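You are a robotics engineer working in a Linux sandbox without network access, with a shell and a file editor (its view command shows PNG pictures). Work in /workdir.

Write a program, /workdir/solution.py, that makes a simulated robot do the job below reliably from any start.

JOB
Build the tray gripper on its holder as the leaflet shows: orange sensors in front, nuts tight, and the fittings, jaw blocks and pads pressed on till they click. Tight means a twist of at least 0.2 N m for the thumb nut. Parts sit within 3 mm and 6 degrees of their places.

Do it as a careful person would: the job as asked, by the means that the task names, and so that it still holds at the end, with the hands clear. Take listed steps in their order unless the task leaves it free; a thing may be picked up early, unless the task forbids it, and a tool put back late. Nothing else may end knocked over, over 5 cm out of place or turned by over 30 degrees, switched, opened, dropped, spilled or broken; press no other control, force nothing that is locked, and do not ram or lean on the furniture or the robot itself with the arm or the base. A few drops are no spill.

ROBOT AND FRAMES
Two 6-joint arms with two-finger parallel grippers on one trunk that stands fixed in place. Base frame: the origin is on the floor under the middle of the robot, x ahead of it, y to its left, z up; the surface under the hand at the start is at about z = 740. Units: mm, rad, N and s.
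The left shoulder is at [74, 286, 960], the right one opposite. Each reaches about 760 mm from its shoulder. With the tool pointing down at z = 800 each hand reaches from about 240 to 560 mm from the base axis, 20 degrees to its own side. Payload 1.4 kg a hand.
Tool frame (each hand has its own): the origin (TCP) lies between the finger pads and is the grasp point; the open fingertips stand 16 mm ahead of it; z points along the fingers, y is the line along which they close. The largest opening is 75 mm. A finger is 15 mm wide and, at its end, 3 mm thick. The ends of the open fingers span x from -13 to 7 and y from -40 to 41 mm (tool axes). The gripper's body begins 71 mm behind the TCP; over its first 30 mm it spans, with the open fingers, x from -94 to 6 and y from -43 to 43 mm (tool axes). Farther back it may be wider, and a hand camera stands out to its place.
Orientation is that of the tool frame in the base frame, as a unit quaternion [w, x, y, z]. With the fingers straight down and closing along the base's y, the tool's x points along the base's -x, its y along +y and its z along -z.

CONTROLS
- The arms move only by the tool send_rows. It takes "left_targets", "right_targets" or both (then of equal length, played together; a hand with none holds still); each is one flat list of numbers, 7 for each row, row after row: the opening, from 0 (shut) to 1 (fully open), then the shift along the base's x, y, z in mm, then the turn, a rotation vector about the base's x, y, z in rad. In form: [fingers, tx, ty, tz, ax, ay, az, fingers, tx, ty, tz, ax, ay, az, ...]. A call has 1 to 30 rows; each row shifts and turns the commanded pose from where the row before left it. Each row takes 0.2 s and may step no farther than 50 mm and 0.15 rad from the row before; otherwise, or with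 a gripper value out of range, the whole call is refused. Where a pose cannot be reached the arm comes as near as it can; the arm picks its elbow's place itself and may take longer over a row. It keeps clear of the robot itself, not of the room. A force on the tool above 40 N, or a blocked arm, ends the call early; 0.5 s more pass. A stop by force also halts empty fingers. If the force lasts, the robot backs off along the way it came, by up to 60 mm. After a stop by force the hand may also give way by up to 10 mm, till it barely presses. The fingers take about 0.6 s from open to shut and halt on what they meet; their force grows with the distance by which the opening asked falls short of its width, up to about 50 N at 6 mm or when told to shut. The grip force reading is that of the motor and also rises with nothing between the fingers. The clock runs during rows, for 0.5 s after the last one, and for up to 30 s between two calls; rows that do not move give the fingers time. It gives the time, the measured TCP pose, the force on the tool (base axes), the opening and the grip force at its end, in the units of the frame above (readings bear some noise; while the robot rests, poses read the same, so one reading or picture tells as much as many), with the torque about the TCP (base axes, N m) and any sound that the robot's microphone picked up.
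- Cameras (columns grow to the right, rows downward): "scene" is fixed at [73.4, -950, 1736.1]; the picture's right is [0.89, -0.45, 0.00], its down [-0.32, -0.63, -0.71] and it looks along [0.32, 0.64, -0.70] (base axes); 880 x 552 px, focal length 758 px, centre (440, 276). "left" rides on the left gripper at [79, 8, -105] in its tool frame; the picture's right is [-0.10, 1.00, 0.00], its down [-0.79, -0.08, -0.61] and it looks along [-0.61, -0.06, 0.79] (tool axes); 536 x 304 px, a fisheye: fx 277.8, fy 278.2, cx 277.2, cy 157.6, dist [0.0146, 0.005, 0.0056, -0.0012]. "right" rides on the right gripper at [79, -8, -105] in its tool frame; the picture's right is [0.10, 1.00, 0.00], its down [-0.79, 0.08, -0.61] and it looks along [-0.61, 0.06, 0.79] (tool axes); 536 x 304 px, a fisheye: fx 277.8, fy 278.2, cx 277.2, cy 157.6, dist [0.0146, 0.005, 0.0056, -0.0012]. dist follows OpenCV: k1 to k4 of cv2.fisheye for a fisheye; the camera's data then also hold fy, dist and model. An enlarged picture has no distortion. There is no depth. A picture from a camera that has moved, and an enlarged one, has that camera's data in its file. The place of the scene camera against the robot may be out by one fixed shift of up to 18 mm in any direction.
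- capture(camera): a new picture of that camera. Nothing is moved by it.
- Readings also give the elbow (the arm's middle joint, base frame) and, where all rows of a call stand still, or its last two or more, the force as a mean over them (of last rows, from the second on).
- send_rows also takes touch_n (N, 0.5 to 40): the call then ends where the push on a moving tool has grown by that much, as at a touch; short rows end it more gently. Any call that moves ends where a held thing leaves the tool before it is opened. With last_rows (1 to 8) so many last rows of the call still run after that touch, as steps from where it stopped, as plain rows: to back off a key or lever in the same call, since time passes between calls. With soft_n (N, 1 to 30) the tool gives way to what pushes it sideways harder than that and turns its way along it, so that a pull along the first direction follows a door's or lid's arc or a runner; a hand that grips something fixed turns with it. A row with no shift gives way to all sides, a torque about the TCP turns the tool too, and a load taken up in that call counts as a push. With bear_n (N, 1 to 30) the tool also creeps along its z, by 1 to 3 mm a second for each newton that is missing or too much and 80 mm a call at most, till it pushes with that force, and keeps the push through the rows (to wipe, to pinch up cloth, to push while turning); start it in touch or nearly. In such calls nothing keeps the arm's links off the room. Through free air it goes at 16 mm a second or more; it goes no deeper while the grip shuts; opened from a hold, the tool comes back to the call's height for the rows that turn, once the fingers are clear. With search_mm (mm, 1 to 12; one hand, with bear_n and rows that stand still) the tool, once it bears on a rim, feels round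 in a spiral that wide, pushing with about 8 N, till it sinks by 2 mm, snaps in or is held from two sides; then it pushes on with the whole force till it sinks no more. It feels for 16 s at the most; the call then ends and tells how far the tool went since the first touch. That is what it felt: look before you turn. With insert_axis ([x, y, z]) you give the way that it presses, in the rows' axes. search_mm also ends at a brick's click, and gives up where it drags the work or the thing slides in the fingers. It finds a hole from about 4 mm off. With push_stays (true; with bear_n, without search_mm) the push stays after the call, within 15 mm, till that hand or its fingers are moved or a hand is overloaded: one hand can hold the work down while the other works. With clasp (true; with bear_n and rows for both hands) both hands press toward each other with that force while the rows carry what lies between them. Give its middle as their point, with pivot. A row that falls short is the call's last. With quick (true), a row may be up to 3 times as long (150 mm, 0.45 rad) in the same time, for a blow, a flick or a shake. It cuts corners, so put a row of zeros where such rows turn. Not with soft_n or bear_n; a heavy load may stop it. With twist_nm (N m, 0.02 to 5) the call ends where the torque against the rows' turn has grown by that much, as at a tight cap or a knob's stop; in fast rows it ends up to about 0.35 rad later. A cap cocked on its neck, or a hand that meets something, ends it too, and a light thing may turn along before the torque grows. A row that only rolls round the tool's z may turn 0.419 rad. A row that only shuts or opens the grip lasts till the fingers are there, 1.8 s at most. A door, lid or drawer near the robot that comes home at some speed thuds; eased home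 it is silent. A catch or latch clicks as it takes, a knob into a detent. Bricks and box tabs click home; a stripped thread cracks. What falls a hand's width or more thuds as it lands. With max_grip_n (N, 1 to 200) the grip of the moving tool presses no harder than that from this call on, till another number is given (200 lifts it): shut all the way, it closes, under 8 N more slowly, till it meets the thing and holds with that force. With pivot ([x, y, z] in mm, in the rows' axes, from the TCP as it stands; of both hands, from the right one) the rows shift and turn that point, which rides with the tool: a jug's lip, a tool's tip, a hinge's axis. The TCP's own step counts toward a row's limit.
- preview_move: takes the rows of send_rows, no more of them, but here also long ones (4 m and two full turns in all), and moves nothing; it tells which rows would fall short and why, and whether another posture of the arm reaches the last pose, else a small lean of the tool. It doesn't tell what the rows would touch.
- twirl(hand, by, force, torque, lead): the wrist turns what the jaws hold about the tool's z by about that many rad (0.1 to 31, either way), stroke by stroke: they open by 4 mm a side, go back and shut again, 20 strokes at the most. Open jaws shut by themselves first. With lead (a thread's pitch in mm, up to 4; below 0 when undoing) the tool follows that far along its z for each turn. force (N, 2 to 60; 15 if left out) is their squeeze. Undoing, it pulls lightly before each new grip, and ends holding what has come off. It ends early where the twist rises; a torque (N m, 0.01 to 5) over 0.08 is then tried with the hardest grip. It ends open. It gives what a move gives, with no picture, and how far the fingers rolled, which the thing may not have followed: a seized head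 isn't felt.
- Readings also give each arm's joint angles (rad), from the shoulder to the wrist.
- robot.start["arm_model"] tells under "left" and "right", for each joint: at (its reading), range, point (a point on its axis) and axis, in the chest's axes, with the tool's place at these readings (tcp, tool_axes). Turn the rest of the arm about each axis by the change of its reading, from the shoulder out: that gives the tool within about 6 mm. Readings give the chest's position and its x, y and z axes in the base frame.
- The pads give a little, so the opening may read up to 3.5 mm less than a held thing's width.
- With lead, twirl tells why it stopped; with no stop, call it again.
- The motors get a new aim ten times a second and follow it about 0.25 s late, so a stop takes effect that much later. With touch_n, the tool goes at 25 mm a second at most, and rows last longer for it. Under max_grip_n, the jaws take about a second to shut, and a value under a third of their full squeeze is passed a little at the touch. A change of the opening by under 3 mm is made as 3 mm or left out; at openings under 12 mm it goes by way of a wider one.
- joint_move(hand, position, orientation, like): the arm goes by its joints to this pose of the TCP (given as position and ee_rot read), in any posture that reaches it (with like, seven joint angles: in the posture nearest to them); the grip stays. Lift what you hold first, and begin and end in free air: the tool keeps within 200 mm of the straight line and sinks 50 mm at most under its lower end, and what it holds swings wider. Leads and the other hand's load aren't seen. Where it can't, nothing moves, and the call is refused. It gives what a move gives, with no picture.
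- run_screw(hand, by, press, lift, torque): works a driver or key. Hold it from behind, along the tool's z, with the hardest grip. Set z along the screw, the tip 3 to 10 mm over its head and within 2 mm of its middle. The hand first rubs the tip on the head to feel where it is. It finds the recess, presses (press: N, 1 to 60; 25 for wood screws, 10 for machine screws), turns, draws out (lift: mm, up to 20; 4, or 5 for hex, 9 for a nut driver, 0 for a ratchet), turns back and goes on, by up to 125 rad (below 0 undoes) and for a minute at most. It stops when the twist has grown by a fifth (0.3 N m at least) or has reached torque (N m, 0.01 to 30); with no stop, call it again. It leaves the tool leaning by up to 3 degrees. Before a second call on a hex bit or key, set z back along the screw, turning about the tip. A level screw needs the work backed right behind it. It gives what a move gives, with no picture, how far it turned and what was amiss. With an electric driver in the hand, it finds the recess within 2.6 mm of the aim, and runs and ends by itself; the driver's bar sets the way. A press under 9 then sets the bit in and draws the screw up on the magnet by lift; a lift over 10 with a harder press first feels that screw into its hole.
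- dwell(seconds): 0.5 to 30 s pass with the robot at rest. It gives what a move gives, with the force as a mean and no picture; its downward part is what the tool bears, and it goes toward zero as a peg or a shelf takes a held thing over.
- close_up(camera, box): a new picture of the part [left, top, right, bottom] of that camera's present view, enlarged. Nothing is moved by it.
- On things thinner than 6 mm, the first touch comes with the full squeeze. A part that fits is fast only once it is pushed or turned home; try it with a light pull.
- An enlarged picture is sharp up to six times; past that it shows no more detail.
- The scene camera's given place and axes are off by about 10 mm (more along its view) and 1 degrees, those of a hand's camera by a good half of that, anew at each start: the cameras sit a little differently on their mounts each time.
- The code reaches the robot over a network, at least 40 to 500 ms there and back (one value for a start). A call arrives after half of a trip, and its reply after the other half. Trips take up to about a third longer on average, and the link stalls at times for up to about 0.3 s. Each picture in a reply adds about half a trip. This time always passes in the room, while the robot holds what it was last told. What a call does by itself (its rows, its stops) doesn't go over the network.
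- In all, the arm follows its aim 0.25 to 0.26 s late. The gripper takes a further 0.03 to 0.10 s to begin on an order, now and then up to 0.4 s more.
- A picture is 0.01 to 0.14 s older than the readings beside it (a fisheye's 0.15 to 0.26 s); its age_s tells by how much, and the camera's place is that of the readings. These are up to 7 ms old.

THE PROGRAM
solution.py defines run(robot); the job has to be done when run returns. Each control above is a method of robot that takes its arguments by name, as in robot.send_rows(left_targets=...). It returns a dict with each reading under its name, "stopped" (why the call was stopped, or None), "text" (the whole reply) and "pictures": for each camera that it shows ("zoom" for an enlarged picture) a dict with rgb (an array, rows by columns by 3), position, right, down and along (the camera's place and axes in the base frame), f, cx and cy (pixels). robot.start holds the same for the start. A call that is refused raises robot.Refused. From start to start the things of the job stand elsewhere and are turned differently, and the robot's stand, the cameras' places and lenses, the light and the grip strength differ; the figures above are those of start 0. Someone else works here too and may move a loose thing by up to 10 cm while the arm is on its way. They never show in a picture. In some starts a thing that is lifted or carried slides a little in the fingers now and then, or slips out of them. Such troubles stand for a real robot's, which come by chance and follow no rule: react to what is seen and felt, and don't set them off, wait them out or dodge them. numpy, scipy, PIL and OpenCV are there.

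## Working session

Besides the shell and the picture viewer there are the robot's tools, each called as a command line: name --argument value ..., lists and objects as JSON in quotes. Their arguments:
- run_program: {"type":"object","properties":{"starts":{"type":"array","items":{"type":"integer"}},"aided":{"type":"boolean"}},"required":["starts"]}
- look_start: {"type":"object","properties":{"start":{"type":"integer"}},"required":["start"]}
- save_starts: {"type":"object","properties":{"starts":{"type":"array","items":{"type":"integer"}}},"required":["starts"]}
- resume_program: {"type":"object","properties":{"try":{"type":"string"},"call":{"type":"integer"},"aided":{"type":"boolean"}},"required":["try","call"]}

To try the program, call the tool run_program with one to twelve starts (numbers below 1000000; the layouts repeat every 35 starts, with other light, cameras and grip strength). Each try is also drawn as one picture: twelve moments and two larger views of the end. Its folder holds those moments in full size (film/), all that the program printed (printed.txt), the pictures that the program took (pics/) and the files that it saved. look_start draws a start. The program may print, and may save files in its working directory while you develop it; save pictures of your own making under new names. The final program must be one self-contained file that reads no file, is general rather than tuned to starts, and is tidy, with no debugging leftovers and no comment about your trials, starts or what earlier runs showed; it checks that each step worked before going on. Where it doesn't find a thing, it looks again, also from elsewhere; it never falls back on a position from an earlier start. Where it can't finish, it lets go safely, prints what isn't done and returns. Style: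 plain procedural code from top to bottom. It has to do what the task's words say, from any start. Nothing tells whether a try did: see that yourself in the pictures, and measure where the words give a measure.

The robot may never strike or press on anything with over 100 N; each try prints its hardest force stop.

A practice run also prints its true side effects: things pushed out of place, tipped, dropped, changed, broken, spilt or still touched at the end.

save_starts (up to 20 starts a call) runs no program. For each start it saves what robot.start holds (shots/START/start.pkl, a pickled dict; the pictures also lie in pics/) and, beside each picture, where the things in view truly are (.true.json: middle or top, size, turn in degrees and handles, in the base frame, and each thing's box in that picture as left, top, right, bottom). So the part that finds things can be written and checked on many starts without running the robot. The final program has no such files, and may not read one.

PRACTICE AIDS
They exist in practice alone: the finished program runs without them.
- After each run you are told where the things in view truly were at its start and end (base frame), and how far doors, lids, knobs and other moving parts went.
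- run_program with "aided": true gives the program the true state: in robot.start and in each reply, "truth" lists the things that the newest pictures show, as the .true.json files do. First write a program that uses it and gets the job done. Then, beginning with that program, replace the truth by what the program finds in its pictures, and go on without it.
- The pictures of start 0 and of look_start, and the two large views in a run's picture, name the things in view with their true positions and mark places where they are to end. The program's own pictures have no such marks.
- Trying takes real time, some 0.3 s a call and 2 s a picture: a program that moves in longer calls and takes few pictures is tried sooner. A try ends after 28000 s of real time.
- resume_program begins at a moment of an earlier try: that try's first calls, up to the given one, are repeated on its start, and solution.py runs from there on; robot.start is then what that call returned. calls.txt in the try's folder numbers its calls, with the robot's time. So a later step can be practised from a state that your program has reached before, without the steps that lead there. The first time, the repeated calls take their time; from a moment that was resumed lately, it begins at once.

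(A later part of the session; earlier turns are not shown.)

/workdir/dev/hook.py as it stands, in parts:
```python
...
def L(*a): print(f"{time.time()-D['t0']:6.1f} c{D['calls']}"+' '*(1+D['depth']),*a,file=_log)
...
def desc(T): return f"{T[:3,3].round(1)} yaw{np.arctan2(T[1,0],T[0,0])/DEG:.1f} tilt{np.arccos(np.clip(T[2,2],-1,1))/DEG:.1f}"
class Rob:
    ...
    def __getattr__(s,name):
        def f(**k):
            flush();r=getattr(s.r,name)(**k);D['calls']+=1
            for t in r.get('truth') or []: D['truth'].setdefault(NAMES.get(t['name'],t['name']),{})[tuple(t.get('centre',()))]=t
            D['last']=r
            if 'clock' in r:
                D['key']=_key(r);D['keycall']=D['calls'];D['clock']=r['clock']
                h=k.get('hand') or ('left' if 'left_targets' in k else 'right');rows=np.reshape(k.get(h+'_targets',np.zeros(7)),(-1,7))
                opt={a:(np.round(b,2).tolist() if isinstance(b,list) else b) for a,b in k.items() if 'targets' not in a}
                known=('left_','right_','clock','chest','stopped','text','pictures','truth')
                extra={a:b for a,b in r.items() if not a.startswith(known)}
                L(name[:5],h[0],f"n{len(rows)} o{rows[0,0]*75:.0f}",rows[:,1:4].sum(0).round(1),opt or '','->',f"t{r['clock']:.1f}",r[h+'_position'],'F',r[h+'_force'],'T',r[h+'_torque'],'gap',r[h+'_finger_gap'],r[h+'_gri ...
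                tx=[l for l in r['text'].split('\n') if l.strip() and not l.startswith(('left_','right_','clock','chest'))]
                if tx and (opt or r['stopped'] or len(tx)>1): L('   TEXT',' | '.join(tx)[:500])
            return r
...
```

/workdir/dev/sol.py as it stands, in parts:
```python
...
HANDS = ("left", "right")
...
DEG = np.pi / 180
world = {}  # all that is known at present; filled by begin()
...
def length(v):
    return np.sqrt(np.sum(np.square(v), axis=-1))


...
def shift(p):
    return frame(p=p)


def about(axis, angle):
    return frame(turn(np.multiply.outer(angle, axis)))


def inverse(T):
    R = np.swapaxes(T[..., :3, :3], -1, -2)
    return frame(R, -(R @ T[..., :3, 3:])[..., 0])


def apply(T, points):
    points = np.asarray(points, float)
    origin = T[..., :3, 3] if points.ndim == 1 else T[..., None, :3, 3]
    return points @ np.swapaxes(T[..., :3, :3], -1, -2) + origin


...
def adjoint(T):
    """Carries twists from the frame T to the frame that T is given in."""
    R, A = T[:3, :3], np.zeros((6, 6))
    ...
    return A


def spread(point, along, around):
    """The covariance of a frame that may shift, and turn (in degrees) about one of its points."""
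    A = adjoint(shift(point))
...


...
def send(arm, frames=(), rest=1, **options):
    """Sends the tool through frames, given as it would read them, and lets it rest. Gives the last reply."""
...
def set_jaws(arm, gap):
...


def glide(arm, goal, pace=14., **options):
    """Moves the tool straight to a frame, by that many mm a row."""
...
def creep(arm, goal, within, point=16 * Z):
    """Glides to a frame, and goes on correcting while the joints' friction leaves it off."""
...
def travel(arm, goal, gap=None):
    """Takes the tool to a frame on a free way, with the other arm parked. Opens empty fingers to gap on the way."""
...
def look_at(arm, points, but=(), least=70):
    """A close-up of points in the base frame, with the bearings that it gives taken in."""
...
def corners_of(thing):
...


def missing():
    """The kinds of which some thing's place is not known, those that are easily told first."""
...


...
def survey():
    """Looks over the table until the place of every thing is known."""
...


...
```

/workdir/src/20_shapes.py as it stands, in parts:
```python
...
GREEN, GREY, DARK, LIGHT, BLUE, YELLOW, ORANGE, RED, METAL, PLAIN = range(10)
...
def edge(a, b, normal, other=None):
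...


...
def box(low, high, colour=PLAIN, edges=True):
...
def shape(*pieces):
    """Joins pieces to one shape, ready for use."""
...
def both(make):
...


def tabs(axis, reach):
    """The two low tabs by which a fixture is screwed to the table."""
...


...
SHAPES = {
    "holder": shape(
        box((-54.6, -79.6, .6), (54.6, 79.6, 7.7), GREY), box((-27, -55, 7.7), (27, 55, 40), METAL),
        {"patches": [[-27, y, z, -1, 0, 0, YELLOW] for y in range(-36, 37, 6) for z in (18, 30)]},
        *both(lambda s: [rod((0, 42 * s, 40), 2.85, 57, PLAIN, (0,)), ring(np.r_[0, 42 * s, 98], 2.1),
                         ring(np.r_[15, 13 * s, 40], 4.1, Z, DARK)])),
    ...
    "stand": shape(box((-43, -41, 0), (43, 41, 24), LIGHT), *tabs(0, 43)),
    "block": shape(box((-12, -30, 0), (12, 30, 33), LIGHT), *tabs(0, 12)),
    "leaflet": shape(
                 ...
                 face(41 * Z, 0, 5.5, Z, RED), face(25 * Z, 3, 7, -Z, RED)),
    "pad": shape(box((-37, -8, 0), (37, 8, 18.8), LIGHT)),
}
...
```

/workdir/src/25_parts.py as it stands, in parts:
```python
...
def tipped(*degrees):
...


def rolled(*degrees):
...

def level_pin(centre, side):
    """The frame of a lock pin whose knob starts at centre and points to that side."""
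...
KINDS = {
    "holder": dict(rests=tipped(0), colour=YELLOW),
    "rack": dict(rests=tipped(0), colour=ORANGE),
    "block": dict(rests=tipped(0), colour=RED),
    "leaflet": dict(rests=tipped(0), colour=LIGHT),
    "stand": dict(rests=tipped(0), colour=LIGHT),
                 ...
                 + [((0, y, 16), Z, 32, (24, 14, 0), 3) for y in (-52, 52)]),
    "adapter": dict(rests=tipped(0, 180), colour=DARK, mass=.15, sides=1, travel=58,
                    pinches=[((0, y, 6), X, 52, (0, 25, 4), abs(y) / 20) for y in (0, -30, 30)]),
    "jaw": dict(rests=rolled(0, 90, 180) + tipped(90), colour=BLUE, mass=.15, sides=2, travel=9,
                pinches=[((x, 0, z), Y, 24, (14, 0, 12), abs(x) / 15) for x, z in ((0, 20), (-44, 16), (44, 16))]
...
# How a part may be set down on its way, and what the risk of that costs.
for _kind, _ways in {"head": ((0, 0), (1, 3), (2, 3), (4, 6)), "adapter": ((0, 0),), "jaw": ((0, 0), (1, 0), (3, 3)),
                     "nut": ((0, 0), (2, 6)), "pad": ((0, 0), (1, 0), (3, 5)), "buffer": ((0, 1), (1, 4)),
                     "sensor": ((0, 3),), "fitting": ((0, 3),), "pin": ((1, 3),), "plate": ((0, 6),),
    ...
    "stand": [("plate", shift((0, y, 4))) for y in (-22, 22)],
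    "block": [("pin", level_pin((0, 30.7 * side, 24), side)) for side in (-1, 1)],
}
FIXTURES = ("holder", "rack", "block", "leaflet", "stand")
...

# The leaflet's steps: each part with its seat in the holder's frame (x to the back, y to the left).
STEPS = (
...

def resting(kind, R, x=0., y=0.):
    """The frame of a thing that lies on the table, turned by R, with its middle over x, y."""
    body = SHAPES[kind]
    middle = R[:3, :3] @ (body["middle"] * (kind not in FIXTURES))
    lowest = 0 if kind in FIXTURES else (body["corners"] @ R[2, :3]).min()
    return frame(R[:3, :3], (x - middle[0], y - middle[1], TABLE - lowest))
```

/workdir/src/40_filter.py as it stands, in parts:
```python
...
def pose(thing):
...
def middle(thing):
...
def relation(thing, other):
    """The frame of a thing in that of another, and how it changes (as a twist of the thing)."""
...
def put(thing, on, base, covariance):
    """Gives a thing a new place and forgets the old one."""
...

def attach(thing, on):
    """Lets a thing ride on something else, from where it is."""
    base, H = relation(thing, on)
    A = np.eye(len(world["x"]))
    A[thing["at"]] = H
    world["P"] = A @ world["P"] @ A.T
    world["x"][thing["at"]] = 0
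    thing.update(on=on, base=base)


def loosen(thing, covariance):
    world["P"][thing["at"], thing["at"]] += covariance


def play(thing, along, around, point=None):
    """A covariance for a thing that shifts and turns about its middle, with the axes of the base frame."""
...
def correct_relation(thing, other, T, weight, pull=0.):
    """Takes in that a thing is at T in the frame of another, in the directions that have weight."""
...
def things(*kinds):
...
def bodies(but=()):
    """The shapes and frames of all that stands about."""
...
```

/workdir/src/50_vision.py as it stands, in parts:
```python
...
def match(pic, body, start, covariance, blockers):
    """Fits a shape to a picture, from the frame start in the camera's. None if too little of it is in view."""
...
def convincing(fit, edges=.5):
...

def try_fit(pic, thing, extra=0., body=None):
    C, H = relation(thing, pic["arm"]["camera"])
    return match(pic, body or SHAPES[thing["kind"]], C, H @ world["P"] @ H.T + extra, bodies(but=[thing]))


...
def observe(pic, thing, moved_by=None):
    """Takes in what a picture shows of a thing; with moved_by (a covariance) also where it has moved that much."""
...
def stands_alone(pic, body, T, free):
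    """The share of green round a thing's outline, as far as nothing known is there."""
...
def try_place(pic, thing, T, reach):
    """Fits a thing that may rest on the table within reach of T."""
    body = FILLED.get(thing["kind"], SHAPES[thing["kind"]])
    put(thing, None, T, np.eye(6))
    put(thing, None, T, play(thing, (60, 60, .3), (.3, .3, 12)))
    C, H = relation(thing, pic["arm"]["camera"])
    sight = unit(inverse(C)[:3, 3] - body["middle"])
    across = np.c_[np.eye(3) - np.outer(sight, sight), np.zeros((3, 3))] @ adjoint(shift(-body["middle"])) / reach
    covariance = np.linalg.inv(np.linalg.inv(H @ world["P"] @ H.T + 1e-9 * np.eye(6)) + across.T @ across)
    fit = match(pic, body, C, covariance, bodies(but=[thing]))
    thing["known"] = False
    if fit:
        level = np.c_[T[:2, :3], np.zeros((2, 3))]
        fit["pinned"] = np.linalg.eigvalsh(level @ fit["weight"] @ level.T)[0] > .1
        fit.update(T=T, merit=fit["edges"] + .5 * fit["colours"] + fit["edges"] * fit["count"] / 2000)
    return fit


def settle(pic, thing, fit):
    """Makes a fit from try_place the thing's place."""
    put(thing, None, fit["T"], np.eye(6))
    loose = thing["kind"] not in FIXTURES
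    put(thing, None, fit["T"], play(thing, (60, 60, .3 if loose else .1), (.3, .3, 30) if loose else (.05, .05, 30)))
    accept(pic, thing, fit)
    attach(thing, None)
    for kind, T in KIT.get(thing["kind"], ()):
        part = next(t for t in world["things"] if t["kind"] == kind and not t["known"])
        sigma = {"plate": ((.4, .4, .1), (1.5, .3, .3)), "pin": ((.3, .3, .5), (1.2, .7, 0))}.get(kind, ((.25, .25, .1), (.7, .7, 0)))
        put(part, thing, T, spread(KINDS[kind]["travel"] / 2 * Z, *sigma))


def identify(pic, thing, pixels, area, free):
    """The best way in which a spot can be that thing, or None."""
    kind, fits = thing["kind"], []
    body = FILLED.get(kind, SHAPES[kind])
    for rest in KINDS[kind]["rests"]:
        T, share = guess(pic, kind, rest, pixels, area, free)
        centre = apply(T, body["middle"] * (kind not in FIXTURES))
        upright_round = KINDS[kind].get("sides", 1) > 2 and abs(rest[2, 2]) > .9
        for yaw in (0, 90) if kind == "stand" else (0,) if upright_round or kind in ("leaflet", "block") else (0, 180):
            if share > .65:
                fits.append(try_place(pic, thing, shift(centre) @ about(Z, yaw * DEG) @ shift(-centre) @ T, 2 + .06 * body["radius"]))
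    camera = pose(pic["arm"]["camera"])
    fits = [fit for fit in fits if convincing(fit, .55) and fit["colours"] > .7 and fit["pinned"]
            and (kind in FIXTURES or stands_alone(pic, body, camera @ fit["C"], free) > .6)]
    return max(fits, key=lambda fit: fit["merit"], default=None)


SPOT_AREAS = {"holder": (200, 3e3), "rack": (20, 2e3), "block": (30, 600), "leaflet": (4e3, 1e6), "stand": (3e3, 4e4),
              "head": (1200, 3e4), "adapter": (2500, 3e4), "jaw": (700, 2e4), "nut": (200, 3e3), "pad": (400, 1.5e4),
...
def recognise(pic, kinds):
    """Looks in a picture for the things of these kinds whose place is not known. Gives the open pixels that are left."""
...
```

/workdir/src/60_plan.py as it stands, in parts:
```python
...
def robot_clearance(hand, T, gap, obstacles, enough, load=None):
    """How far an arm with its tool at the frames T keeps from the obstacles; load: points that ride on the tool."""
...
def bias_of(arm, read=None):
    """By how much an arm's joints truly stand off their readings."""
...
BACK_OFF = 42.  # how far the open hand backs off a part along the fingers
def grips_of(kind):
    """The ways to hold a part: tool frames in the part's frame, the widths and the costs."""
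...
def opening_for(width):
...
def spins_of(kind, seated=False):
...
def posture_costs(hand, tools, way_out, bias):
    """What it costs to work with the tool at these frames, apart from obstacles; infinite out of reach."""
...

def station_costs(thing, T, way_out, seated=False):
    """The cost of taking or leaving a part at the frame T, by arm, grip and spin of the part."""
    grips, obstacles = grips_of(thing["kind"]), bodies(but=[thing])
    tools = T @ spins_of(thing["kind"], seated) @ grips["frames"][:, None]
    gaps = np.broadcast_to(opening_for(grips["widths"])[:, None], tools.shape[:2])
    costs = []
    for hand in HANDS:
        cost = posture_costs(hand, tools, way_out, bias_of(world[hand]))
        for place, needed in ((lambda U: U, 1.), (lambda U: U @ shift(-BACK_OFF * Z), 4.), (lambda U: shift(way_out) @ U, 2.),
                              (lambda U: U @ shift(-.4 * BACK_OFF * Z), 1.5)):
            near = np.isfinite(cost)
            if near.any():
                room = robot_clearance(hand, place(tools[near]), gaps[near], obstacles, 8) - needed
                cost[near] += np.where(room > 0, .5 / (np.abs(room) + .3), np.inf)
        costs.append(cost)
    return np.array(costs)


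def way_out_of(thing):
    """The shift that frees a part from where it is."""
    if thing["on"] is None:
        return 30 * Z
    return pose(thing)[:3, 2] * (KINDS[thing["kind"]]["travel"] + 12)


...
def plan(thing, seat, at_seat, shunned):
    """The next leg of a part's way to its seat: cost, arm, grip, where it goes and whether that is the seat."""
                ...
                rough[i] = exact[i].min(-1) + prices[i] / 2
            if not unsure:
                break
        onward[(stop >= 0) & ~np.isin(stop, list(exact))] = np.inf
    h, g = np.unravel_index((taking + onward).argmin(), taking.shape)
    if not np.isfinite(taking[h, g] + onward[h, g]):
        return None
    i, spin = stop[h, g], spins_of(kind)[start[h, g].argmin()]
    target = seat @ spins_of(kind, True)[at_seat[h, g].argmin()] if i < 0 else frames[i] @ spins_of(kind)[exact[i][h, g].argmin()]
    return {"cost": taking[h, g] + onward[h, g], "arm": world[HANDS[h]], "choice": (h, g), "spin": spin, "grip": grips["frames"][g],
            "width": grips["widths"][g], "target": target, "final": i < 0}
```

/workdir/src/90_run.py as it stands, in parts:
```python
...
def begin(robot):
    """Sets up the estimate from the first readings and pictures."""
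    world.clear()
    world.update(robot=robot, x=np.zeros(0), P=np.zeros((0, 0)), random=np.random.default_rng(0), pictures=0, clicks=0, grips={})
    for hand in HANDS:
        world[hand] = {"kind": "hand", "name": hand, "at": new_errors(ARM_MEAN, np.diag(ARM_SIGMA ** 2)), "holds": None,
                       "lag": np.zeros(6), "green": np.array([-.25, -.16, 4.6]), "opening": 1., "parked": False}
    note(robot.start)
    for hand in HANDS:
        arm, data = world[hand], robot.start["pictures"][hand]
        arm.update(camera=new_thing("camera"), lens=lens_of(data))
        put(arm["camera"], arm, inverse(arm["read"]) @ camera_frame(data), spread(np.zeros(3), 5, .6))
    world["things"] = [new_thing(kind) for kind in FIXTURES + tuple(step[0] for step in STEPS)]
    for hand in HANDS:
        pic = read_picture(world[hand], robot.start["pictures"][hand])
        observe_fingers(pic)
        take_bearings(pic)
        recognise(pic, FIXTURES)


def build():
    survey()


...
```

```bash
cd /workdir; python3 - <<'EOF'
p='src/20_shapes.py';s=open(p).read()
s=s.replace('box((-12, -30, 0), (12, 30, 33), LIGHT), *tabs(0, 12)','box((-11, -30, 0), (11, 30, 34), LIGHT), *tabs(0, 11)')
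s=s.replace('''    "pad": shape(box((-37, -8, 0), (37, 8, 18.8), LIGHT)),''','''    "pad": shape(box((-37, -8, 0), (37, 8, 18.8), LIGHT), *both(lambda s: [edge((-32, 2.3 * s, 0), (32, 2.3 * s, 0), -Z)])),''')
open(p,'w').write(s)

p='src/25_parts.py';s=open(p).read()
s=s.replace('(0, 30.7 * side, 24)','(0, 30.8 * side, 23.7)')
old=s[s.index("# The leaflet's steps"):s.index('def resting')]
new='''# The leaflet's steps: each part with its seat in the holder's frame (x to the back, y to the left),
# and the kind of thing that it sits on.
STEPS = (
    [("dowel", shift((15, y, 25)), "holder") for y in (-13, 13)]
    + [("adapter", shift((0, 0, 40)), "holder"), ("head", shift((0, 0, 50)), "holder")]
    + [("nut", shift((0, y, 82)), "holder") for y in (-42, 42)]
    + [("fitting", shift((-6, y, 70)), "head") for y in (-14, 14)]
    + [("jaw", shift((0, y, 82)), "head") for y in (-75, 75)]
    + [("buffer", shift((47, y, 100)), "jaw") for y in (-75, 75)]
    + [("sensor", shift((-47, y, 101)), "jaw") for y in (-75, 75)]
    + [("plate", shift((0, y, 94)), "jaw") for y in (-75, 75)]
    + [("pin", level_pin((0, 87 * side, 104), side), "jaw") for side in (-1, 1)]
    + [("pad", shift((0, y, 194)), "plate") for y in (-75, 75)])

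# Half turns after which a part looks much the same.
FLIPS = {"head": (Z,), "adapter": (X, Y, Z), "jaw": (X,), "pad": (X,), "plate": (X,)}


'''
s=s.replace(old,new)
s=s.replace('"adapter": dict(rests=tipped(0, 180)','"adapter": dict(rests=tipped(0)').replace('rests=rolled(0, 90, 180) + tipped(90)','rests=rolled(0, 90) + tipped(90)')
s=s.replace('"jaw": ((0, 0), (1, 0), (3, 3))','"jaw": ((0, 0), (1, 0), (2, 3))').replace('"pad": ((0, 0), (1, 0), (3, 5))','"pad": ((0, 0), (1, 0), (2, 5))')
s=s.replace('sides=2, travel=9,','sides=2, travel=9,')
open(p,'w').write(s)

p='src/40_filter.py';s=open(p).read()
old=s[s.index('def attach'):s.index('def loosen')]
new='''def attach(thing, on, spin=np.eye(4)):
    """Lets a thing ride on something else, from where it is; spin moves its frame within its own symmetry."""
    base, H = relation(thing, on)
    A = np.eye(len(world["x"]))
    A[thing["at"]] = adjoint(inverse(spin)) @ H
    world["P"] = A @ world["P"] @ A.T
    world["x"][thing["at"]] = 0
    thing.update(on=on, base=base @ spin)


'''
s=s.replace(old,new);open(p,'w').write(s)

p='src/50_vision.py';s=open(p).read()
s=s.replace('''        fit.update(T=T, merit=fit["edges"] + .5 * fit["colours"] + fit["edges"] * fit["count"] / 2000)
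''','''        fit["T"] = T
''')
s=s.replace('''def try_fit(''','''def merit(fit, T):
    """How well a fit of a thing at T explains the picture; upright is the more likely."""
    return fit["count"] * (fit["edges"] - .5) + 40 * fit["colours"] + 3 * T[2, 2] if fit else -np.inf


def try_fit(''')
s=s.replace('''def identify(''','''def turn_over(pic, thing):
    """Changes a part's frame by a half turn if the picture is the better explained by that. Tells whether it did."""
    body, C = SHAPES[thing["kind"]], relation(thing, pic["arm"]["camera"])[0]
    flips = [np.eye(4)] + [shift(body["middle"]) @ about(axis, np.pi) @ shift(-body["middle"]) for axis in FLIPS.get(thing["kind"], ())]
    if len(flips) == 1:
        return False
    merits = [merit(match(pic, body, C @ F, spread(body["middle"], .4, .3), bodies(but=[thing])), pose(thing) @ F) for F in flips]
    best = np.argmax(merits - 4. * (np.arange(len(flips)) > 0))
    attach(thing, thing["on"], flips[best])
    return best > 0


def identify(''')
old=s[s.index('        upright_round = KINDS[kind].get("sides", 1) > 2'):s.index('SPOT_AREAS = ')]
new='''        for yaw in {"stand": (0, 90), "holder": (0, 180), "rack": (0, 180)}.get(kind, (0,)) if share > .65 else ():
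            fits.append(try_place(pic, thing, shift(centre) @ about(Z, yaw * DEG) @ shift(-centre) @ T, 2 + .06 * body["radius"]))
    camera = pose(pic["arm"]["camera"])
    fits = [fit for fit in fits if convincing(fit, .85 if kind == "leaflet" else .55) and fit["colours"] > .7 and fit["pinned"]
            and (kind in FIXTURES or stands_alone(pic, body, camera @ fit["C"], free) > .6)]
    return max(fits, key=lambda fit: merit(fit, fit["T"]), default=None)


'''
s=s.replace(old,new)
s=s.replace('''                settle(pic, thing, fit)
''','''                settle(pic, thing, fit)
                turn_over(pic, thing)
''')
open(p,'w').write(s)

p='src/60_plan.py';s=open(p).read()
old=s[s.index('def station_costs'):s.index('def way_out_of')]
new='''def tool_costs(hand, tools, gaps, way_out, obstacles):
    """What it costs to take or leave a part with the tool at these frames; infinite where the arm cannot."""
    cost = posture_costs(hand, tools, way_out, bias_of(world[hand]))
    gaps = np.broadcast_to(gaps, cost.shape)
    for before, after, needed in ((0 * Z, 0 * Z, 1.), (0 * Z, -BACK_OFF * Z, 4.), (way_out, 0 * Z, 2.), (0 * Z, -.4 * BACK_OFF * Z, 1.5)):
        near = np.isfinite(cost)
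        if near.any():
            room = robot_clearance(hand, shift(before) @ tools[near] @ shift(after), gaps[near], obstacles, 8) - needed
            cost[near] += np.where(room > 0, .5 / (np.abs(room) + .3), np.inf)
    return cost


def station_costs(thing, T, way_out, seated=False):
    """The cost of taking or leaving a part at the frame T, by arm, grip and spin of the part."""
    grips, obstacles = grips_of(thing["kind"]), bodies(but=[thing])
    tools = T @ spins_of(thing["kind"], seated) @ grips["frames"][:, None]
    return np.array([tool_costs(hand, tools, opening_for(grips["widths"])[:, None], way_out, obstacles) for hand in HANDS])


'''
s=s.replace(old,new)
s=s.replace('''    target = seat @ spins_of(kind, True)[at_seat[h, g].argmin()] if i < 0 else frames[i] @ spins_of(kind)[exact[i][h, g].argmin()]
''','''    target = seat @ spins_of(kind, True)[at_seat[h, g].argmin()] if i < 0 else frames[i] @ spins_of(kind)[exact[i][h, g].argmin()]
''')
open(p,'w').write(s)
EOF
cat > src/80_work.py <<'EOF'
# ---------------------------------------------------------------------------------- taking and leaving parts

def still_there(pic, thing):
    """Takes in a close look at a part that is about to be gripped; forgets its place if it has gone."""
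    if observe(pic, thing, play(thing, (4, 4, 1), 4) if thing["on"] is None else play(thing, 1, 1.5)):
        return True
    if thing["on"] is None:
        thing["known"] = False
        recognise(pic, [thing["kind"]])
    return False


def hold(arm, thing, leg):
    """Takes in that the fingers have shut on a part, which centres it and squares it to their faces."""
    attach(thing, arm, leg["spin"])
    A = adjoint(leg["grip"])
    loosen(thing, A @ spread(np.zeros(3), (.25, 2, .25), (2.5, .6, 2.5)) @ A.T)
    B = adjoint(inverse(leg["grip"]))
    correct_relation(thing, arm, inverse(leg["grip"]), B.T @ np.diag([0, .15 ** -2, 0, (.3 * DEG) ** -2, 0, (.3 * DEG) ** -2]) @ B)
    arm.update(holds=thing, width=leg["width"], gap=max(arm["gap"], leg["width"]))


def back_off(arm):
    glide(arm, pose(arm) @ shift(-BACK_OFF * Z), rest=2)


def take(thing, leg):
    """Grips a part as planned and lifts it free. Tells whether the hand holds it."""
    arm, opening = leg["arm"], opening_for(leg["width"])
    planned = pose(thing) @ leg["spin"] @ leg["grip"]
    if not travel(arm, planned @ shift(-BACK_OFF * Z), opening):
        return False
    pic = look_at(arm, np.vstack([corners_of(thing), pose(arm)[:3, 3]]), [thing])
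    if not still_there(pic, thing) or thing["on"] is None and turn_over(pic, thing):
        return False
    tool = pose(thing) @ leg["spin"] @ leg["grip"]
    if length(tool[:3, 3] - planned[:3, 3]) > 2.5:
        if not np.isfinite(tool_costs(arm["name"], tool[None], opening, way_out_of(thing), bodies(but=[thing]))[0]):
            return False
        glide(arm, tool @ shift(-.8 * BACK_OFF * Z))
    if (glide(arm, tool @ shift(-2 * Z), 10)["stopped"]
            or not still_there(look_at(arm, np.vstack([corners_of(thing), pose(arm)[:3, 3]]), [thing]), thing)):
        back_off(arm)
        return False
    creep(arm, pose(thing) @ leg["spin"] @ leg["grip"], .8)
    way_out = way_out_of(thing)
    set_jaws(arm, 0)
    if not -4.5 < arm["gap"] - leg["width"] < 1.5:
        set_jaws(arm, opening)
        back_off(arm)
        return False
    hold(arm, thing, leg)
    glide(arm, shift(way_out) @ pose(arm), 10, rest=0)
    return arm["holds"] is thing


def let_go(arm, on=None):
    """Opens the fingers, and backs off the part that they held."""
    thing, arm["holds"] = arm["holds"], None
    attach(thing, on)
    set_jaws(arm, opening_for(arm["width"]))
    back_off(arm)


def tool_for(arm, T):
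    """The tool frame that brings the held part to T."""
    return T @ inverse(relation(arm["holds"], arm)[0])


def slip(arm):
    """The covariance of a slide of the held part between the fingers."""
    A = adjoint(inverse(relation(arm["holds"], arm)[0]))
    return A @ spread(np.zeros(3), (2.5, .1, 2.5), (.3, 6, .3)) @ A.T


def check_load(arm, points):
    """Looks at the held part and at these points near it. Tells whether the part showed."""
    thing = arm["holds"]
    pic = look_at(arm, np.vstack([corners_of(thing), points]))
    return observe(pic, thing, slip(arm))


def set_down(arm, target):
    """Sets the held part down on the table."""
    thing = arm["holds"]
    if not travel(arm, tool_for(arm, shift(22 * Z) @ target)):
        return False
    check_load(arm, target[:3, 3])
    glide(arm, tool_for(arm, shift(4 * Z) @ target), 10, rest=0)
    if arm["holds"] is not thing:
        return False
    glide(arm, tool_for(arm, shift(-1 * Z) @ target), 3, touch_n=10)
    if arm["holds"] is not thing:
        return False
    let_go(arm)
    T = pose(thing)
    put(thing, None, resting(thing["kind"], target, *middle(thing)[:2]), np.eye(6))
    put(thing, None, pose(thing), play(thing, (2, 2, .3), (.3, .3, 2)))
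    return True


# ---------------------------------------------------------------------------------- putting parts in

def seat_of(step):
    return pose(step["on"]) @ step["seat"]


def install(arm, step, spin):
    """Puts the held part into its seat."""
    thing, kind = arm["holds"], step["kind"]
    depth = KINDS[kind]["travel"]
    if not travel(arm, tool_for(arm, seat_of(step) @ shift((depth + 12) * Z) @ spin)):
        return False
    for height in (3, 1.5):
        check_load(arm, apply(seat_of(step), np.array([[-12, -12, depth], [12, 12, depth]])))
        creep(arm, tool_for(arm, seat_of(step) @ shift((depth + height) * Z) @ spin), .4)
    return True


EOF
cat > src/90_run.py.new <<'EOF'
def fit_part(step):
    """Brings a part to its seat, and tries again after a mishap. Tells whether it sits there."""
    kind, shunned = step["kind"], {}
    for _ in range(8):
        if kind in missing():
            survey()
        parts = [t for t in things(kind) if not t["done"]]
        seat = seat_of(step)
        at_seat = station_costs(parts[0], seat, seat[:3, 2] * (KINDS[kind]["travel"] + 12), True) if parts else None
        legs = [(leg, t) for t in parts if (leg := plan(t, seat, at_seat, shunned.get(id(t), 0)))]
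        if not legs:
            return False
        leg, thing = min(legs, key=lambda pair: pair[0]["cost"])
        arm = leg["arm"]
        if not take(thing, leg):
            continue
        if not leg["final"]:
            set_down(arm, leg["target"])
        elif install(arm, step, inverse(seat) @ leg["target"]):
            step["part"], thing["done"] = thing, True
            return True
    return False


def build():
    """Goes through the leaflet's steps. Gives those that are not done."""
    survey()
    for step in world["steps"]:
        if step["part"] is None:
            below = [s for s in world["steps"] if s["kind"] == step["under"]]
            under = min(below, key=lambda s: length(s["place"][:3, 3] - step["place"][:3, 3]), default=None)
            step["on"] = under["part"] if under else things("holder")[0]
            step["seat"] = inverse(under["place"]) @ step["place"] if under else step["place"]
            if not fit_part(step):
                break


def run(robot):
    begin(robot)
    build()
EOF
python3 - <<'EOF'
p='/workdir/src/90_run.py';s=open(p).read()
s=s[:s.index('def build')]+open(p+'.new').read()
s=s.replace('''    for hand in HANDS:
        pic = read_picture''','''    world["steps"] = [{"kind": kind, "place": place, "under": under, "part": None} for kind, place, under in STEPS]
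    for hand in HANDS:
        pic = read_picture''')
open(p,'w').write(s)
EOF
rm src/90_run.py.new
cat > dev/e1.py <<'EOF'
_inst=install
def install(arm,step,spin):
    r=_inst(arm,step,spin);t=arm['holds'];rel=lambda:L('REL',desc(inverse(seat_of(step))@pose(t)))
    rel();look_at(arm,corners_of(t))
    send(arm,rest=3,bear_n=10,search_mm=3,insert_axis=(-seat_of(step)[:3,2]).tolist());rel()
    check_load(arm,middle(t));rel()
    send(arm,rest=3);rel()
    let_go(arm,step['on']);rel()
    pic=look_at(arm,corners_of(t),[t]);observe(pic,t,play(t,(.5,.5,3),1));rel()
    return True
def main():
    world['steps']=world['steps'][:3];build()
EOF
python3 build.py dev/hook.py dev/e1.py
```

```text
1741 lines
```

run_program --starts '[0]' --aided true

```text
start 0: the program ran to its end; ended at 195 s after 110 calls; force stops 0; side effects: none; picture: runs/008_start0/film.png
truly, at the start (base frame, mm): adapter plate middle [550.0, 69.0, 745.0], turned 164.0 degrees; gripper head middle [370.0, 222.0, 760.0], turned 110.0 degrees; dowel pin middle [256.0, -340.0, 755.0], turned 124.0 degrees; finger plate middle [490.0, -243.0, 799.0], turned -90.0 degrees; lock pin middle [435.0, -374.0, 764.0], turned 90.0 degrees; tray sensor middle [301.0, -354.0, 768.0], turned -90.0 degrees; rubber buffer middle [252.0, -224.0, 757.0], turned -43.0 degrees; dowel pin middle [384.0, -195.0, 755.0], turned 56.0 degrees; finger plate middle [490.0, -287.0, 799.0], turned -90.0 degrees; lock pin middle [435.0, -426.0, 764.0], turned 90.0 degrees; tray sensor middle [349.0, -354.0, 768.0], turned -90.0 degrees; rubber buffer middle [527.0, -151.0, 756.0], turned -81.0 degrees; thumb nut middle [318.0, -47.0, 747.0], turned -47.0 degrees; air fitting middle [301.0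, -306.0, 763.0], turned -90.0 degrees; jaw block middle [586.0, 166.0, 756.0], turned -90.0 degrees; finger pad middle [567.0, -321.0, 749.0], turned 140.0 degrees
truly, at the end (base frame, mm): adapter plate middle [431.0, -50.0, 791.0], turned -90.0 degrees; gripper head middle [370.0, 222.0, 760.0], turned 110.0 degrees; dowel pin middle [445.0, -37.0, 784.0], turned 178.0 degrees; finger plate middle [490.0, -243.0, 799.0], turned -90.0 degrees; lock pin middle [435.0, -374.0, 764.0], turned 90.0 degrees; tray sensor middle [301.0, -354.0, 768.0], turned -90.0 degrees; rubber buffer middle [252.0, -224.0, 757.0], turned -43.0 degrees; dowel pin middle [435.0, -67.0, 784.0], turned 109.0 degrees; finger plate middle [490.0, -287.0, 799.0], turned -90.0 degrees; lock pin middle [435.0, -426.0, 764.0], turned 90.0 degrees; tray sensor middle [349.0, -354.0, 768.0], turned -90.0 degrees; rubber buffer middle [527.0, -151.0, 756.0], turned -81.0 degrees; thumb nut middle [318.0, -47.0, 747.0], turned -47.0 degrees; air fitting middle [301.0, -306.0, 763.0], turned -90.0 degrees; jaw block middle [586.0, 166.0, 756.0], turned -90.0 degrees; finger pad middle [567.0, -321.0, 749.0], turned 140.0 degrees
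missing []
real 312 s, clock 194, calls 110, pics 40
```

```bash
cd /workdir; sed -i "s/known=('left_','right_',/known=('left','right',/; s/l.startswith(('left_','right_',/l.startswith(('left','right',/" dev/hook.py; sed -i "s/ {\"[a-z]* joints allow.*//" runs/008_start0/log.txt; sed -n '/SNAP/,$p' runs/008_start0/log.txt | grep -v -E "TRUTH|EST|travel" | cut -c1-330 | sed 's/ \+/ /g' | head -150
```

```text
 41.0 c20 SNAP call 18
 41.0 c20 > fit_part dowel
 41.2 c20 > plan dowel [449.2 -61.4 765. ] yaw0.1 tilt0.0 arr 0
 41.2 c20 < plan leg [ 388. -193. 755.] cost2.6 right w8 finalTrue [449.2 -61.4 765. ] yaw30.1 tilt0.0
 41.2 c20 > plan dowel [449.2 -61.4 765. ] yaw0.1 tilt0.0 arr 0
 41.3 c20 < plan leg [ 260. -340. 755.] cost2.9 right w8 finalTrue [449.2 -61.4 765. ] yaw30.1 tilt0.0
 41.3 c20 > take dowel leg
 43.2 c21 send_ r n8 o18 [-120.5 -29.9 -137.2] -> t31.7 [378.7, -199.0, 815.0] F [0.1, 0.4, 0.6] T [0.02, 0.01, -0.01] gap 17.6 0.1 
 44.9 c22 PIC 17 r zoom f981
 45.0 c22 fit nut n44 e0.68 c0.80 s5.1 [0.1 2.4 0.5] 0.5deg
 45.0 c22 fit dowel n62 e0.87 c1.00 s3.6 [-0.1 0.4 0.4] 0.5deg
 46.3 c23 send_ r n5 o18 [ 4.9 4.4 -37.9] -> t34.0 [383.8, -195.8, 777.4] F [0.1, 0.0, 1.3] T [-0.04, -0.02, -0.03] gap 17.6 0.1 
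 47.7 c24 PIC 18 r zoom f994
 47.7 c24 fit nut n30 e0.77 c0.92 s1.2 [-0.2 0.4 0.4] 0.2deg
 47.8 c24 fit dowel n62 e0.98 c1.00 s1.6 [-0.5 -0.1 0.8] 0.5deg
 48.9 c25 send_ r n2 o18 [ 0.1 1.4 -2. ] -> t35.6 [383.3, -194.9, 775.5] F [-0.7, -0.6, 0.2] T [0.0, -0.03, 0.0] gap 17.6 0.0 
 49.6 c26 send_ r n2 o18 [ 0.1 1. -0.5] -> t36.8 [383.5, -194.0, 773.9] F [0.6, -0.4, -0.2] T [0.0, -0.02, 0.0] gap 17.6 0.0 
 50.8 c27 send_ r n2 o18 [-0. -0.1 1.1] -> t37.9 [383.9, -193.8, 774.8] F [-0.3, 0.2, -0.8] T [0.01, 0.01, 0.04] gap 17.6 0.0 
 51.6 c28 send_ r n1 o0 [0. 0. 0.] -> t39.0 [384.3, -193.5, 775.2] F [-0.4, -0.9, 1.0] T [0.02, -0.01, 0.01] gap 6.4 49.9 
 52.8 c29 send_ r n3 o0 [ 0.1 0. 29.8] -> t40.3 [383.3, -193.1, 803.7] F [1.2, 1.1, -0.6] T [0.02, 0.02, -0.03] gap 6.4 50.4 
 52.8 c29 < take True 
 52.8 c29 > install right dowel [0. 0. 0.] yaw30.0 tilt0.0
 55.8 c30 send_ r n12 o0 [ 62.7 131.7 24.1] -> t43.5 [445.5, -61.5, 828.7] F [-1.3, 0.0, -0.2] T [0.0, -0.03, -0.02] gap 6.4 49.7 
 57.7 c31 PIC 19 r zoom f976
 57.7 c31 fit holder n114 e0.68 c0.91 s3.0 [0.3 0.6 1.3] 0.4deg
 57.8 c31 fit dowel n39 e0.90 c0.60 s4.3 [0.7 0.5 0.8] 0.7deg
 57.8 c31 fit dowel wide n37 e0.89 c0.60 s0.7 [0.5 0.4 1. ] 0.8deg
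 58.9 c32 send_ r n2 o0 [ 1.3 -0.3 -9.3] -> t45.2 [447.3, -61.5, 819.9] F [-1.0, -0.8, -0.6] T [-0.01, -0.05, -0.01] gap 6.4 49.9 
 59.9 c33 send_ r n2 o0 [-0.5 -0.1 -0.7] -> t46.3 [447.3, -62.3, 818.4] F [-1.1, -0.5, -0.2] T [0.0, 0.06, 0.01] gap 6.4 49.9 
 60.9 c34 send_ r n2 o0 [-0.7 0.5 0.8] -> t47.4 [446.8, -61.5, 819.4] F [-0.5, 0.0, 0.0] T [-0.01, -0.01, -0.02] gap 6.4 50.6 
 62.3 c35 PIC 20 r zoom f980
 62.3 c35 fit holder n107 e0.73 c0.89 s1.1 [0.1 0.4 0.2] 0.3deg
 62.4 c35 fit dowel n38 e0.97 c0.60 s5.5 [0.4 0.4 0.8] 0.8deg
 62.4 c35 fit dowel wide n44 e0.80 c1.00 s3.0 [-0.1 -0.1 -4.2] 2.3deg
 63.6 c36 send_ r n2 o0 [-0.1 0.2 1.5] -> t49.1 [445.9, -61.9, 819.8] F [1.4, 1.0, -0.6] T [0.02, 0.02, 0.01] gap 6.4 49.7 
 65.0 c37 send_ r n2 o0 [0.8 0.7 1.4] -> t50.2 [446.9, -61.1, 821.1] F [-0.1, 0.3, -0.2] T [-0.01, -0.02, -0.03] gap 6.4 49.8 
 65.0 c37 < install True 
 65.0 c37 REL [ 0.2 0.1 16.4] yaw30.2 tilt0.0
 66.4 c38 PIC 21 r zoom f987
 66.4 c38 fit holder n104 e0.74 c0.94 s4.3 [-0.2 0.7 -0.2] 0.2deg
 90.6 c39 send_ r n3 o0 [0. 0. 0.] {'bear_n': 10, 'search_mm': 3, 'insert_axis': [-0.0, 0.0, -1.0]} -> t68.5 [447.3, -59.7, 814.9] F [0.3, 0.2, 10.6] T [-0.02, -0.02, -0.02] gap 6.4 50.0 
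 90.6 c39 TEXT right joints allow a turn about the tool's z of: [2.094, -2.094] | the right tool went since the first touch: [0.1, 0.7, 0.0]
 90.6 c39 REL [ 1.2 0.7 10.7] yaw29.5 tilt0.6
 93.1 c40 PIC 22 r zoom f987
 93.1 c40 fit holder n102 e0.71 c0.93 s11.8 [-1. -0. -0.6] 0.4deg
 93.1 c40 fit dowel n34 e0.56 c1.00 s0.5 [ 0.6 0.4 -0.9] 0.1deg
 93.2 c40 fit dowel wide n32 e0.56 c0.80 s5.3 [-0. -0.2 -1.2] 11.3deg
 93.2 c40 REL [ 2. 1.2 10.7] yaw29.5 tilt0.7
 95.3 c41 send_ r n3 o0 [0. 0. 0.] -> t70.4 [447.3, -59.7, 814.8] F [-0.2, -1.3, 9.6] T [0.02, 0.0, -0.04] gap 6.4 50.1 
 95.3 c41 REL [ 2.3 1.1 10.8] yaw29.5 tilt0.8
 95.3 c41 > let_go right holder
 97.5 c42 send_ r n1 o18 [0. 0. 0.] -> t71.9 [446.9, -59.8, 815.3] F [0.1, 0.7, -0.5] T [-0.01, 0.01, 0.0] gap 17.6 0.0 
 99.0 c43 send_ r n5 o18 [-7.2 -3.6 40.9] -> t73.6 [440.2, -62.3, 848.0] F [-0.2, 0.5, -1.1] T [0.01, 0.0, 0.02] gap 17.6 0.1 
 99.0 c43 < let_go None 
 99.0 c43 REL [ 2.3 1.1 10.8] yaw29.5 tilt0.8
 101.1 c44 PIC 23 r zoom f962
 101.1 c44 fit holder n130 e0.73 c0.87 s2.1 [0.2 0.6 0.3] 0.1deg
 101.2 c44 fit dowel n54 e0.15 c0.20 s1.3 [-0.7 -0.2 0.5] 0.6deg
 101.2 c44 fit dowel wide n48 e0.21 c1.00 s5.1 [-1. 0.3 -4.2] 0.9deg
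 101.2 c44 REL [ 2.3 1. 10.8] yaw29.5 tilt0.8
 101.2 c44 < fit_part True 
 101.2 c44 SNAP call 43
 101.2 c44 > fit_part dowel
 101.3 c44 > plan dowel [449.4 -34.6 765. ] yaw0.1 tilt0.0 arr 0
 101.4 c44 < plan leg [ 260. -339. 755.] cost2.9 right w8 finalTrue [449.4 -34.6 765. ] yaw-14.9 tilt0.0
 101.4 c44 > take dowel leg
 105.1 c45 send_ r n18 o18 [-187.3 -269.9 -32.7] -> t78.7 [253.0, -330.9, 816.8] F [0.8, -0.6, 0.5] T [0.0, 0.0, 0.04] gap 17.6 0.0 
 107.0 c46 PIC 24 r zoom f982
 107.1 c46 fit rack n44 e0.82 c1.00 s16.9 [-0.3 -3.6 0.4] 0.8deg
 107.1 c46 fit sensor n36 e0.89 c1.00 s3.1 [-0.1 -0.7 0. ] 0.3deg
 107.1 c46 fit dowel n62 e0.95 c1.00 s2.7 [-0.2 -0. 0.7] 0.7deg
 108.9 c47 send_ r n6 o18 [ 0.9 -10.1 -40.3] -> t81.2 [253.5, -340.7, 777.4] F [0.0, -0.2, 1.0] T [0.02, 0.03, 0.01] gap 17.6 0.0 
 110.5 c48 PIC 25 r zoom f992
 110.6 c48 fit sensor n17 e1.00 c1.00 s1.4 [ 0.4 -0.5 0.3] 0.2deg
 110.6 c48 fit dowel n62 e0.90 c1.00 s2.6 [-0.2 0.5 0.9] 0.5deg
 112.0 c49 send_ r n2 o18 [ 0.4 -0.3 -2.8] -> t82.8 [254.3, -341.4, 774.1] F [-0.8, 0.6, 1.1] T [-0.01, 0.0, -0.03] gap 17.6 0.1 
 113.1 c50 send_ r n1 o0 [0. 0. 0.] -> t83.9 [254.2, -341.5, 774.2] F [0.2, -0.6, -0.1] T [0.01, -0.04, 0.02] gap 6.4 49.9 
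 115.7 c51 send_ r n3 o0 [-0. 0. 29.7] -> t85.3 [253.9, -341.0, 803.6] F [0.5, -1.1, -0.8] T [-0.01, -0.03, 0.01] gap 6.4 50.3 
 115.7 c51 < take True 
 115.7 c51 > install right dowel [0. 0. 0.] yaw-15.0 tilt0.0
 123.3 c52 send_ r n16 o0 [192. 304.6 25. ] -> t89.2 [446.0, -37.0, 830.0] F [-1.7, -0.7, 0.3] T [0.03, 0.0, -0.01] gap 6.4 49.8 
 125.8 c53 PIC 26 r zoom f981
 125.8 c53 fit holder n101 e0.71 c0.97 s1.8 [ 0.2 -0.1 0.4] 0.3deg
 125.8 c53 fit dowel n54 e0.09 c0.20 s0.6 [-0.6 -0.4 0.8] 0.2deg
 125.8 c53 fit dowel n39 e0.92 c1.00 s1.9 [-0.6 0.3 0.4] 0.9deg
 128.3 c54 send_ r n2 o0 [ -1.1 1.8 -11.4] -> t90.9 [444.5, -36.2, 819.2] F [0.8, 0.1, -0.1] T [0.05, 0.01, 0.01] gap 6.4 49.9 
 130.3 c55 send_ r n2 o0 [ 0.5 0.7 -0.9] -> t92.0 [445.4, -34.8, 818.1] F [1.3, 1.8, -0.2] T [-0.04, -0.02, 0.02] gap 6.4 50.0 
 132.0 c56 send_ r n2 o0 [-0.4 -0.7 0.2] -> t93.1 [444.1, -35.3, 816.4] F [0.4, 0.4, -0.8] T [-0.02, 0.03, -0.01] gap 6.4 49.9 
 133.8 c57 PIC 27 r zoom f990
 133.8 c57 fit holder n84 e0.77 c0.96 s9.6 [-0.8 0.8 -0.3] 0.4deg
 133.9 c57 fit dowel n54 e0.09 c0.20 s0.4 [-0.6 -0.4 0.7] 0.1deg
 133.9 c57 fit dowel n39 e1.00 c1.00 s1.0 [-0.4 0.1 0.4] 0.5deg
 136.1 c58 send_ r n2 o0 [0.3 0.5 1. ] -> t94.8 [444.8, -35.8, 817.2] F [0.9, 0.6, -1.1] T [0.01, 0.02, 0.05] gap 6.4 49.9 
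 138.5 c59 send_ r n2 o0 [0. 1. 0.2] -> t95.9 [446.4, -34.3, 818.5] F [0.4, 0.3, -1.0] T [0.0, 0.01, 0.01] gap 6.4 50.1 
 140.5 c60 send_ r n2 o0 [-1.8 -0.6 -1.7] -> t97.0 [444.3, -34.5, 815.5] F [0.9, 0.5, -0.4] T [0.06, -0.01, 0.02] gap 6.4 50.0 
 140.5 c60 < install True 
 140.5 c60 REL [-0.4 0.4 14.7] yaw-15.1 tilt0.2
 142.6 c61 PIC 28 r zoom f994
 142.6 c61 fit holder n84 e0.73 c0.96 s1.4 [ 0.3 -0. 0.1] 0.1deg
 142.6 c61 fit dowel n54 e0.11 c0.20 s0.6 [-0.5 -0.4 0.7] 0.1deg
 177.8 c62 send_ r n3 o0 [0. 0. 0.] {'bear_n': 10, 'search_mm': 3, 'insert_axis': [-0.0, 0.0, -1.0]} -> t115.9 [445.7, -36.8, 802.6] F [1.1, 0.2, 9.7] T [0.0, 0.01, 0.03] gap 6.4 50.0 
 177.8 c62 TEXT right joints allow a turn about the tool's z of: [1.222, -2.967] | the right tool went since the first touch: [0.3, -0.1, 0.0]
 177.8 c62 REL [ 0.6 -1.2 2.4] yaw-14.6 tilt0.3
 180.2 c63 PIC 29 r zoom f994
 180.3 c63 fit holder n62 e0.79 c0.89 s11.2 [ 0.3 -1.2 -0.3] 0.2deg
 180.3 c63 fit dowel n54 e0.09 c0.20 s0.4 [-0.5 -0.4 0.7] 0.1deg
 180.3 c63 fit dowel n23 e0.96 c1.00 s0.4 [-0. 0.1 0.1] 0.1deg
 180.3 c63 REL [0.4 0.1 2.3] yaw-14.6 tilt0.3
 182.9 c64 send_ r n3 o0 [0. 0. 0.] -> t117.7 [445.7, -36.8, 802.6] F [0.6, 0.8, 8.9] T [-0.03, 0.03, 0.02] gap 6.4 50.6 
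 182.9 c64 REL [ 0.3 -0.1 2.5] yaw-14.6 tilt0.3
 182.9 c64 > let_go right holder
 185.2 c65 send_ r n1 o18 [0. 0. 0.] -> t119.3 [445.7, -36.3, 803.6] F [0.4, 0.1, -0.1] T [0.01, 0.01, -0.01] gap 17.6 0.0 
 187.1 c66 send_ r n5 o18 [-6.8 1.5 41.2] -> t121.0 [440.2, -36.6, 836.6] F [0.0, 0.2, -0.2] T [0.01, 0.03, 0.01] gap 17.6 0.0 
 187.1 c66 < let_go None 
 187.1 c66 REL [ 0.3 -0.1 2.5] yaw-14.6 tilt0.3
 188.9 c67 PIC 30 r zoom f965
 188.9 c67 fit holder n108 e0.76 c0.76 s2.9 [-0.5 0.6 -0.1] 0.2deg
 188.9 c67 fit dowel n56 e0.12 c0.20 s0.8 [-0.7 -0.4 0.9] 0.4deg
 188.9 c67 fit dowel n46 e0.89 c1.00 s4.1 [0.2 0.4 0.4] 0.1deg
 189.0 c67 REL [0.6 0.1 2.6] yaw-14.6 tilt0.3
 189.0 c67 < fit_part True 
 189.0 c67 SNAP call 66
 189.0 c67 > fit_part adapter
 189.1 c67 > plan adapter [433. -48. 780.] yaw0.2 tilt0.0 arr 0
 189.4 c67 < plan leg [553. 70. 745.] cost10.1 left w52 finalFalse [470. 396. 740.] yaw-160.0 tilt0.0
 189.4 c67 > take adapter leg
 195.2 c68 send_ r n18 o18 [-225.3 -442. 141.8] -> t126.3 [215.3, -478.2, 980.2] F [1.2, 0.2, -0.4] T [-0.02, 0.03, 0.0] gap 17.6 0.2 
 200.5 c69 send_ l n17 o62 [ 318.5 -393. -179.2] -> t130.4 [531.1, 78.9, 799.6] F [-1.1, 0.1, -0.8] T [-0.02, 0.02, 0.0] gap 62.0 0.0 
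 203.2 c70 PIC 31 l zoom f850
 203.3 c70 fit adapter n128 e0.99 c0.92 s5.1 [4.3 0.1 0.8] 0.9deg
 205.1 c71 send_ l n2 o62 [ 7. -2.2 -8.2] -> t132.2 [537.8, 76.6, 789.9] F [-2.2, 0.3, -0.3] T [0.01, 0.0, -0.02] gap 62.0 0.1 
 207.0 c72 send_ l n5 o62 [ 9.7 -1.2 -29. ] -> t133.9 [547.2, 75.3, 761.6] F [-0.2, 0.1, 0.9] T [-0.01, 0.01, 0.0] gap 62.0 0.1 
 209.4 c73 PIC 32 l zoom f796
 209.4 c73 fit adapter n128 e0.99 c0.92 s1.9 [ 0.5 -0.9 0.4] 0.2deg
 211.0 c74 send_ l n2 o62 [ 1.2 -1.5 -1.8] -> t135.5 [548.9, 73.7, 758.7] F [-1.4, 0.5, 0.1] T [0.0, -0.01, -0.02] gap 62.0 0.0 
 212.6 c75 send_ l n2 o62 [-0.1 0.8 0.8] -> t136.9 [548.9, 74.1, 759.1] F [-0.6, -0.2, 0.2] T [-0.01, 0.0, -0.03] gap 62.0 0.0 
 213.8 c76 send_ l n2 o62 [-0.1 0.7 0.4] -> t138.0 [549.8, 74.3, 760.8] F [-1.1, 0.9, 0.2] T [-0.02, -0.03, 0.01] gap 62.0 0.0 
 216.5 c77 send_ l n1 o0 [0. 0. 0.] -> t139.6 [549.3, 74.7, 759.9] F [-1.6, 1.6, 0.7] T [0.01, -0.01, -0.02] gap 51.2 49.6 
 218.6 c78 send_ l n3 o0 [ 0.1 -0. 30. ] -> t140.9 [547.5, 75.8, 787.8] F [3.2, -1.0, -2.1] T [0.02, 0.04, 0.04] gap 51.2 49.4 
 218.6 c78 < take True 
 218.6 c78 > set_down left [470. 396. 740.] yaw-160.0 tilt0.0
 226.9 c79 send_ l n16 o0 [-85.9 324.6 -4.5] -> t144.9 [461.3, 399.6, 783.8] F [0.5, 0.3, -1.7] T [0.0, 0.01, 0.0] gap 51.2 49.8 
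 228.9 c80 PIC 33 l zoom f773
 229.0 c80 fit adapter n121 e0.98 c0.92 s3.2 [-0.1 0. 1. ] 0.2deg
 232.0 c81 send_ l n2 o0 [ -0.7 -0.1 -18.7] -> t146.6 [460.8, 399.3, 766.7] F [-2.7, -1.0, -1.3] T [0.04, 0.0, 0.02] gap 51.2 49.4 
 234.5 c82 send_ l n4 o0 [ 0.8 0.7 -7.3] {'touch_n': 10} -> t148.1 [462.1, 399.4, 760.3] F [-1.7, -0.9, 0.3] T [0.08, 0.03, 0.03] gap 51.2 49.3 
 234.5 c82 TEXT left joints allow a turn about the tool's z of: [0.524, -3.665]
 234.5 c82 > let_go left
 236.5 c83 send_ l n1 o62 [0. 0. 0.] -> t149.2 [462.9, 399.8, 760.0] F [0.6, -0.7, 0.4] T [0.0, 0.0, 0.02] gap 62.4 0.1 
 239.7 c84 send_ l n5 o62 [-4.2 12.2 39.9] -> t150.9 [458.7, 411.6, 797.5] F [0.0, -0.4, 0.1] T [0.02, 0.01, 0.02] gap 62.4 0.0 
```

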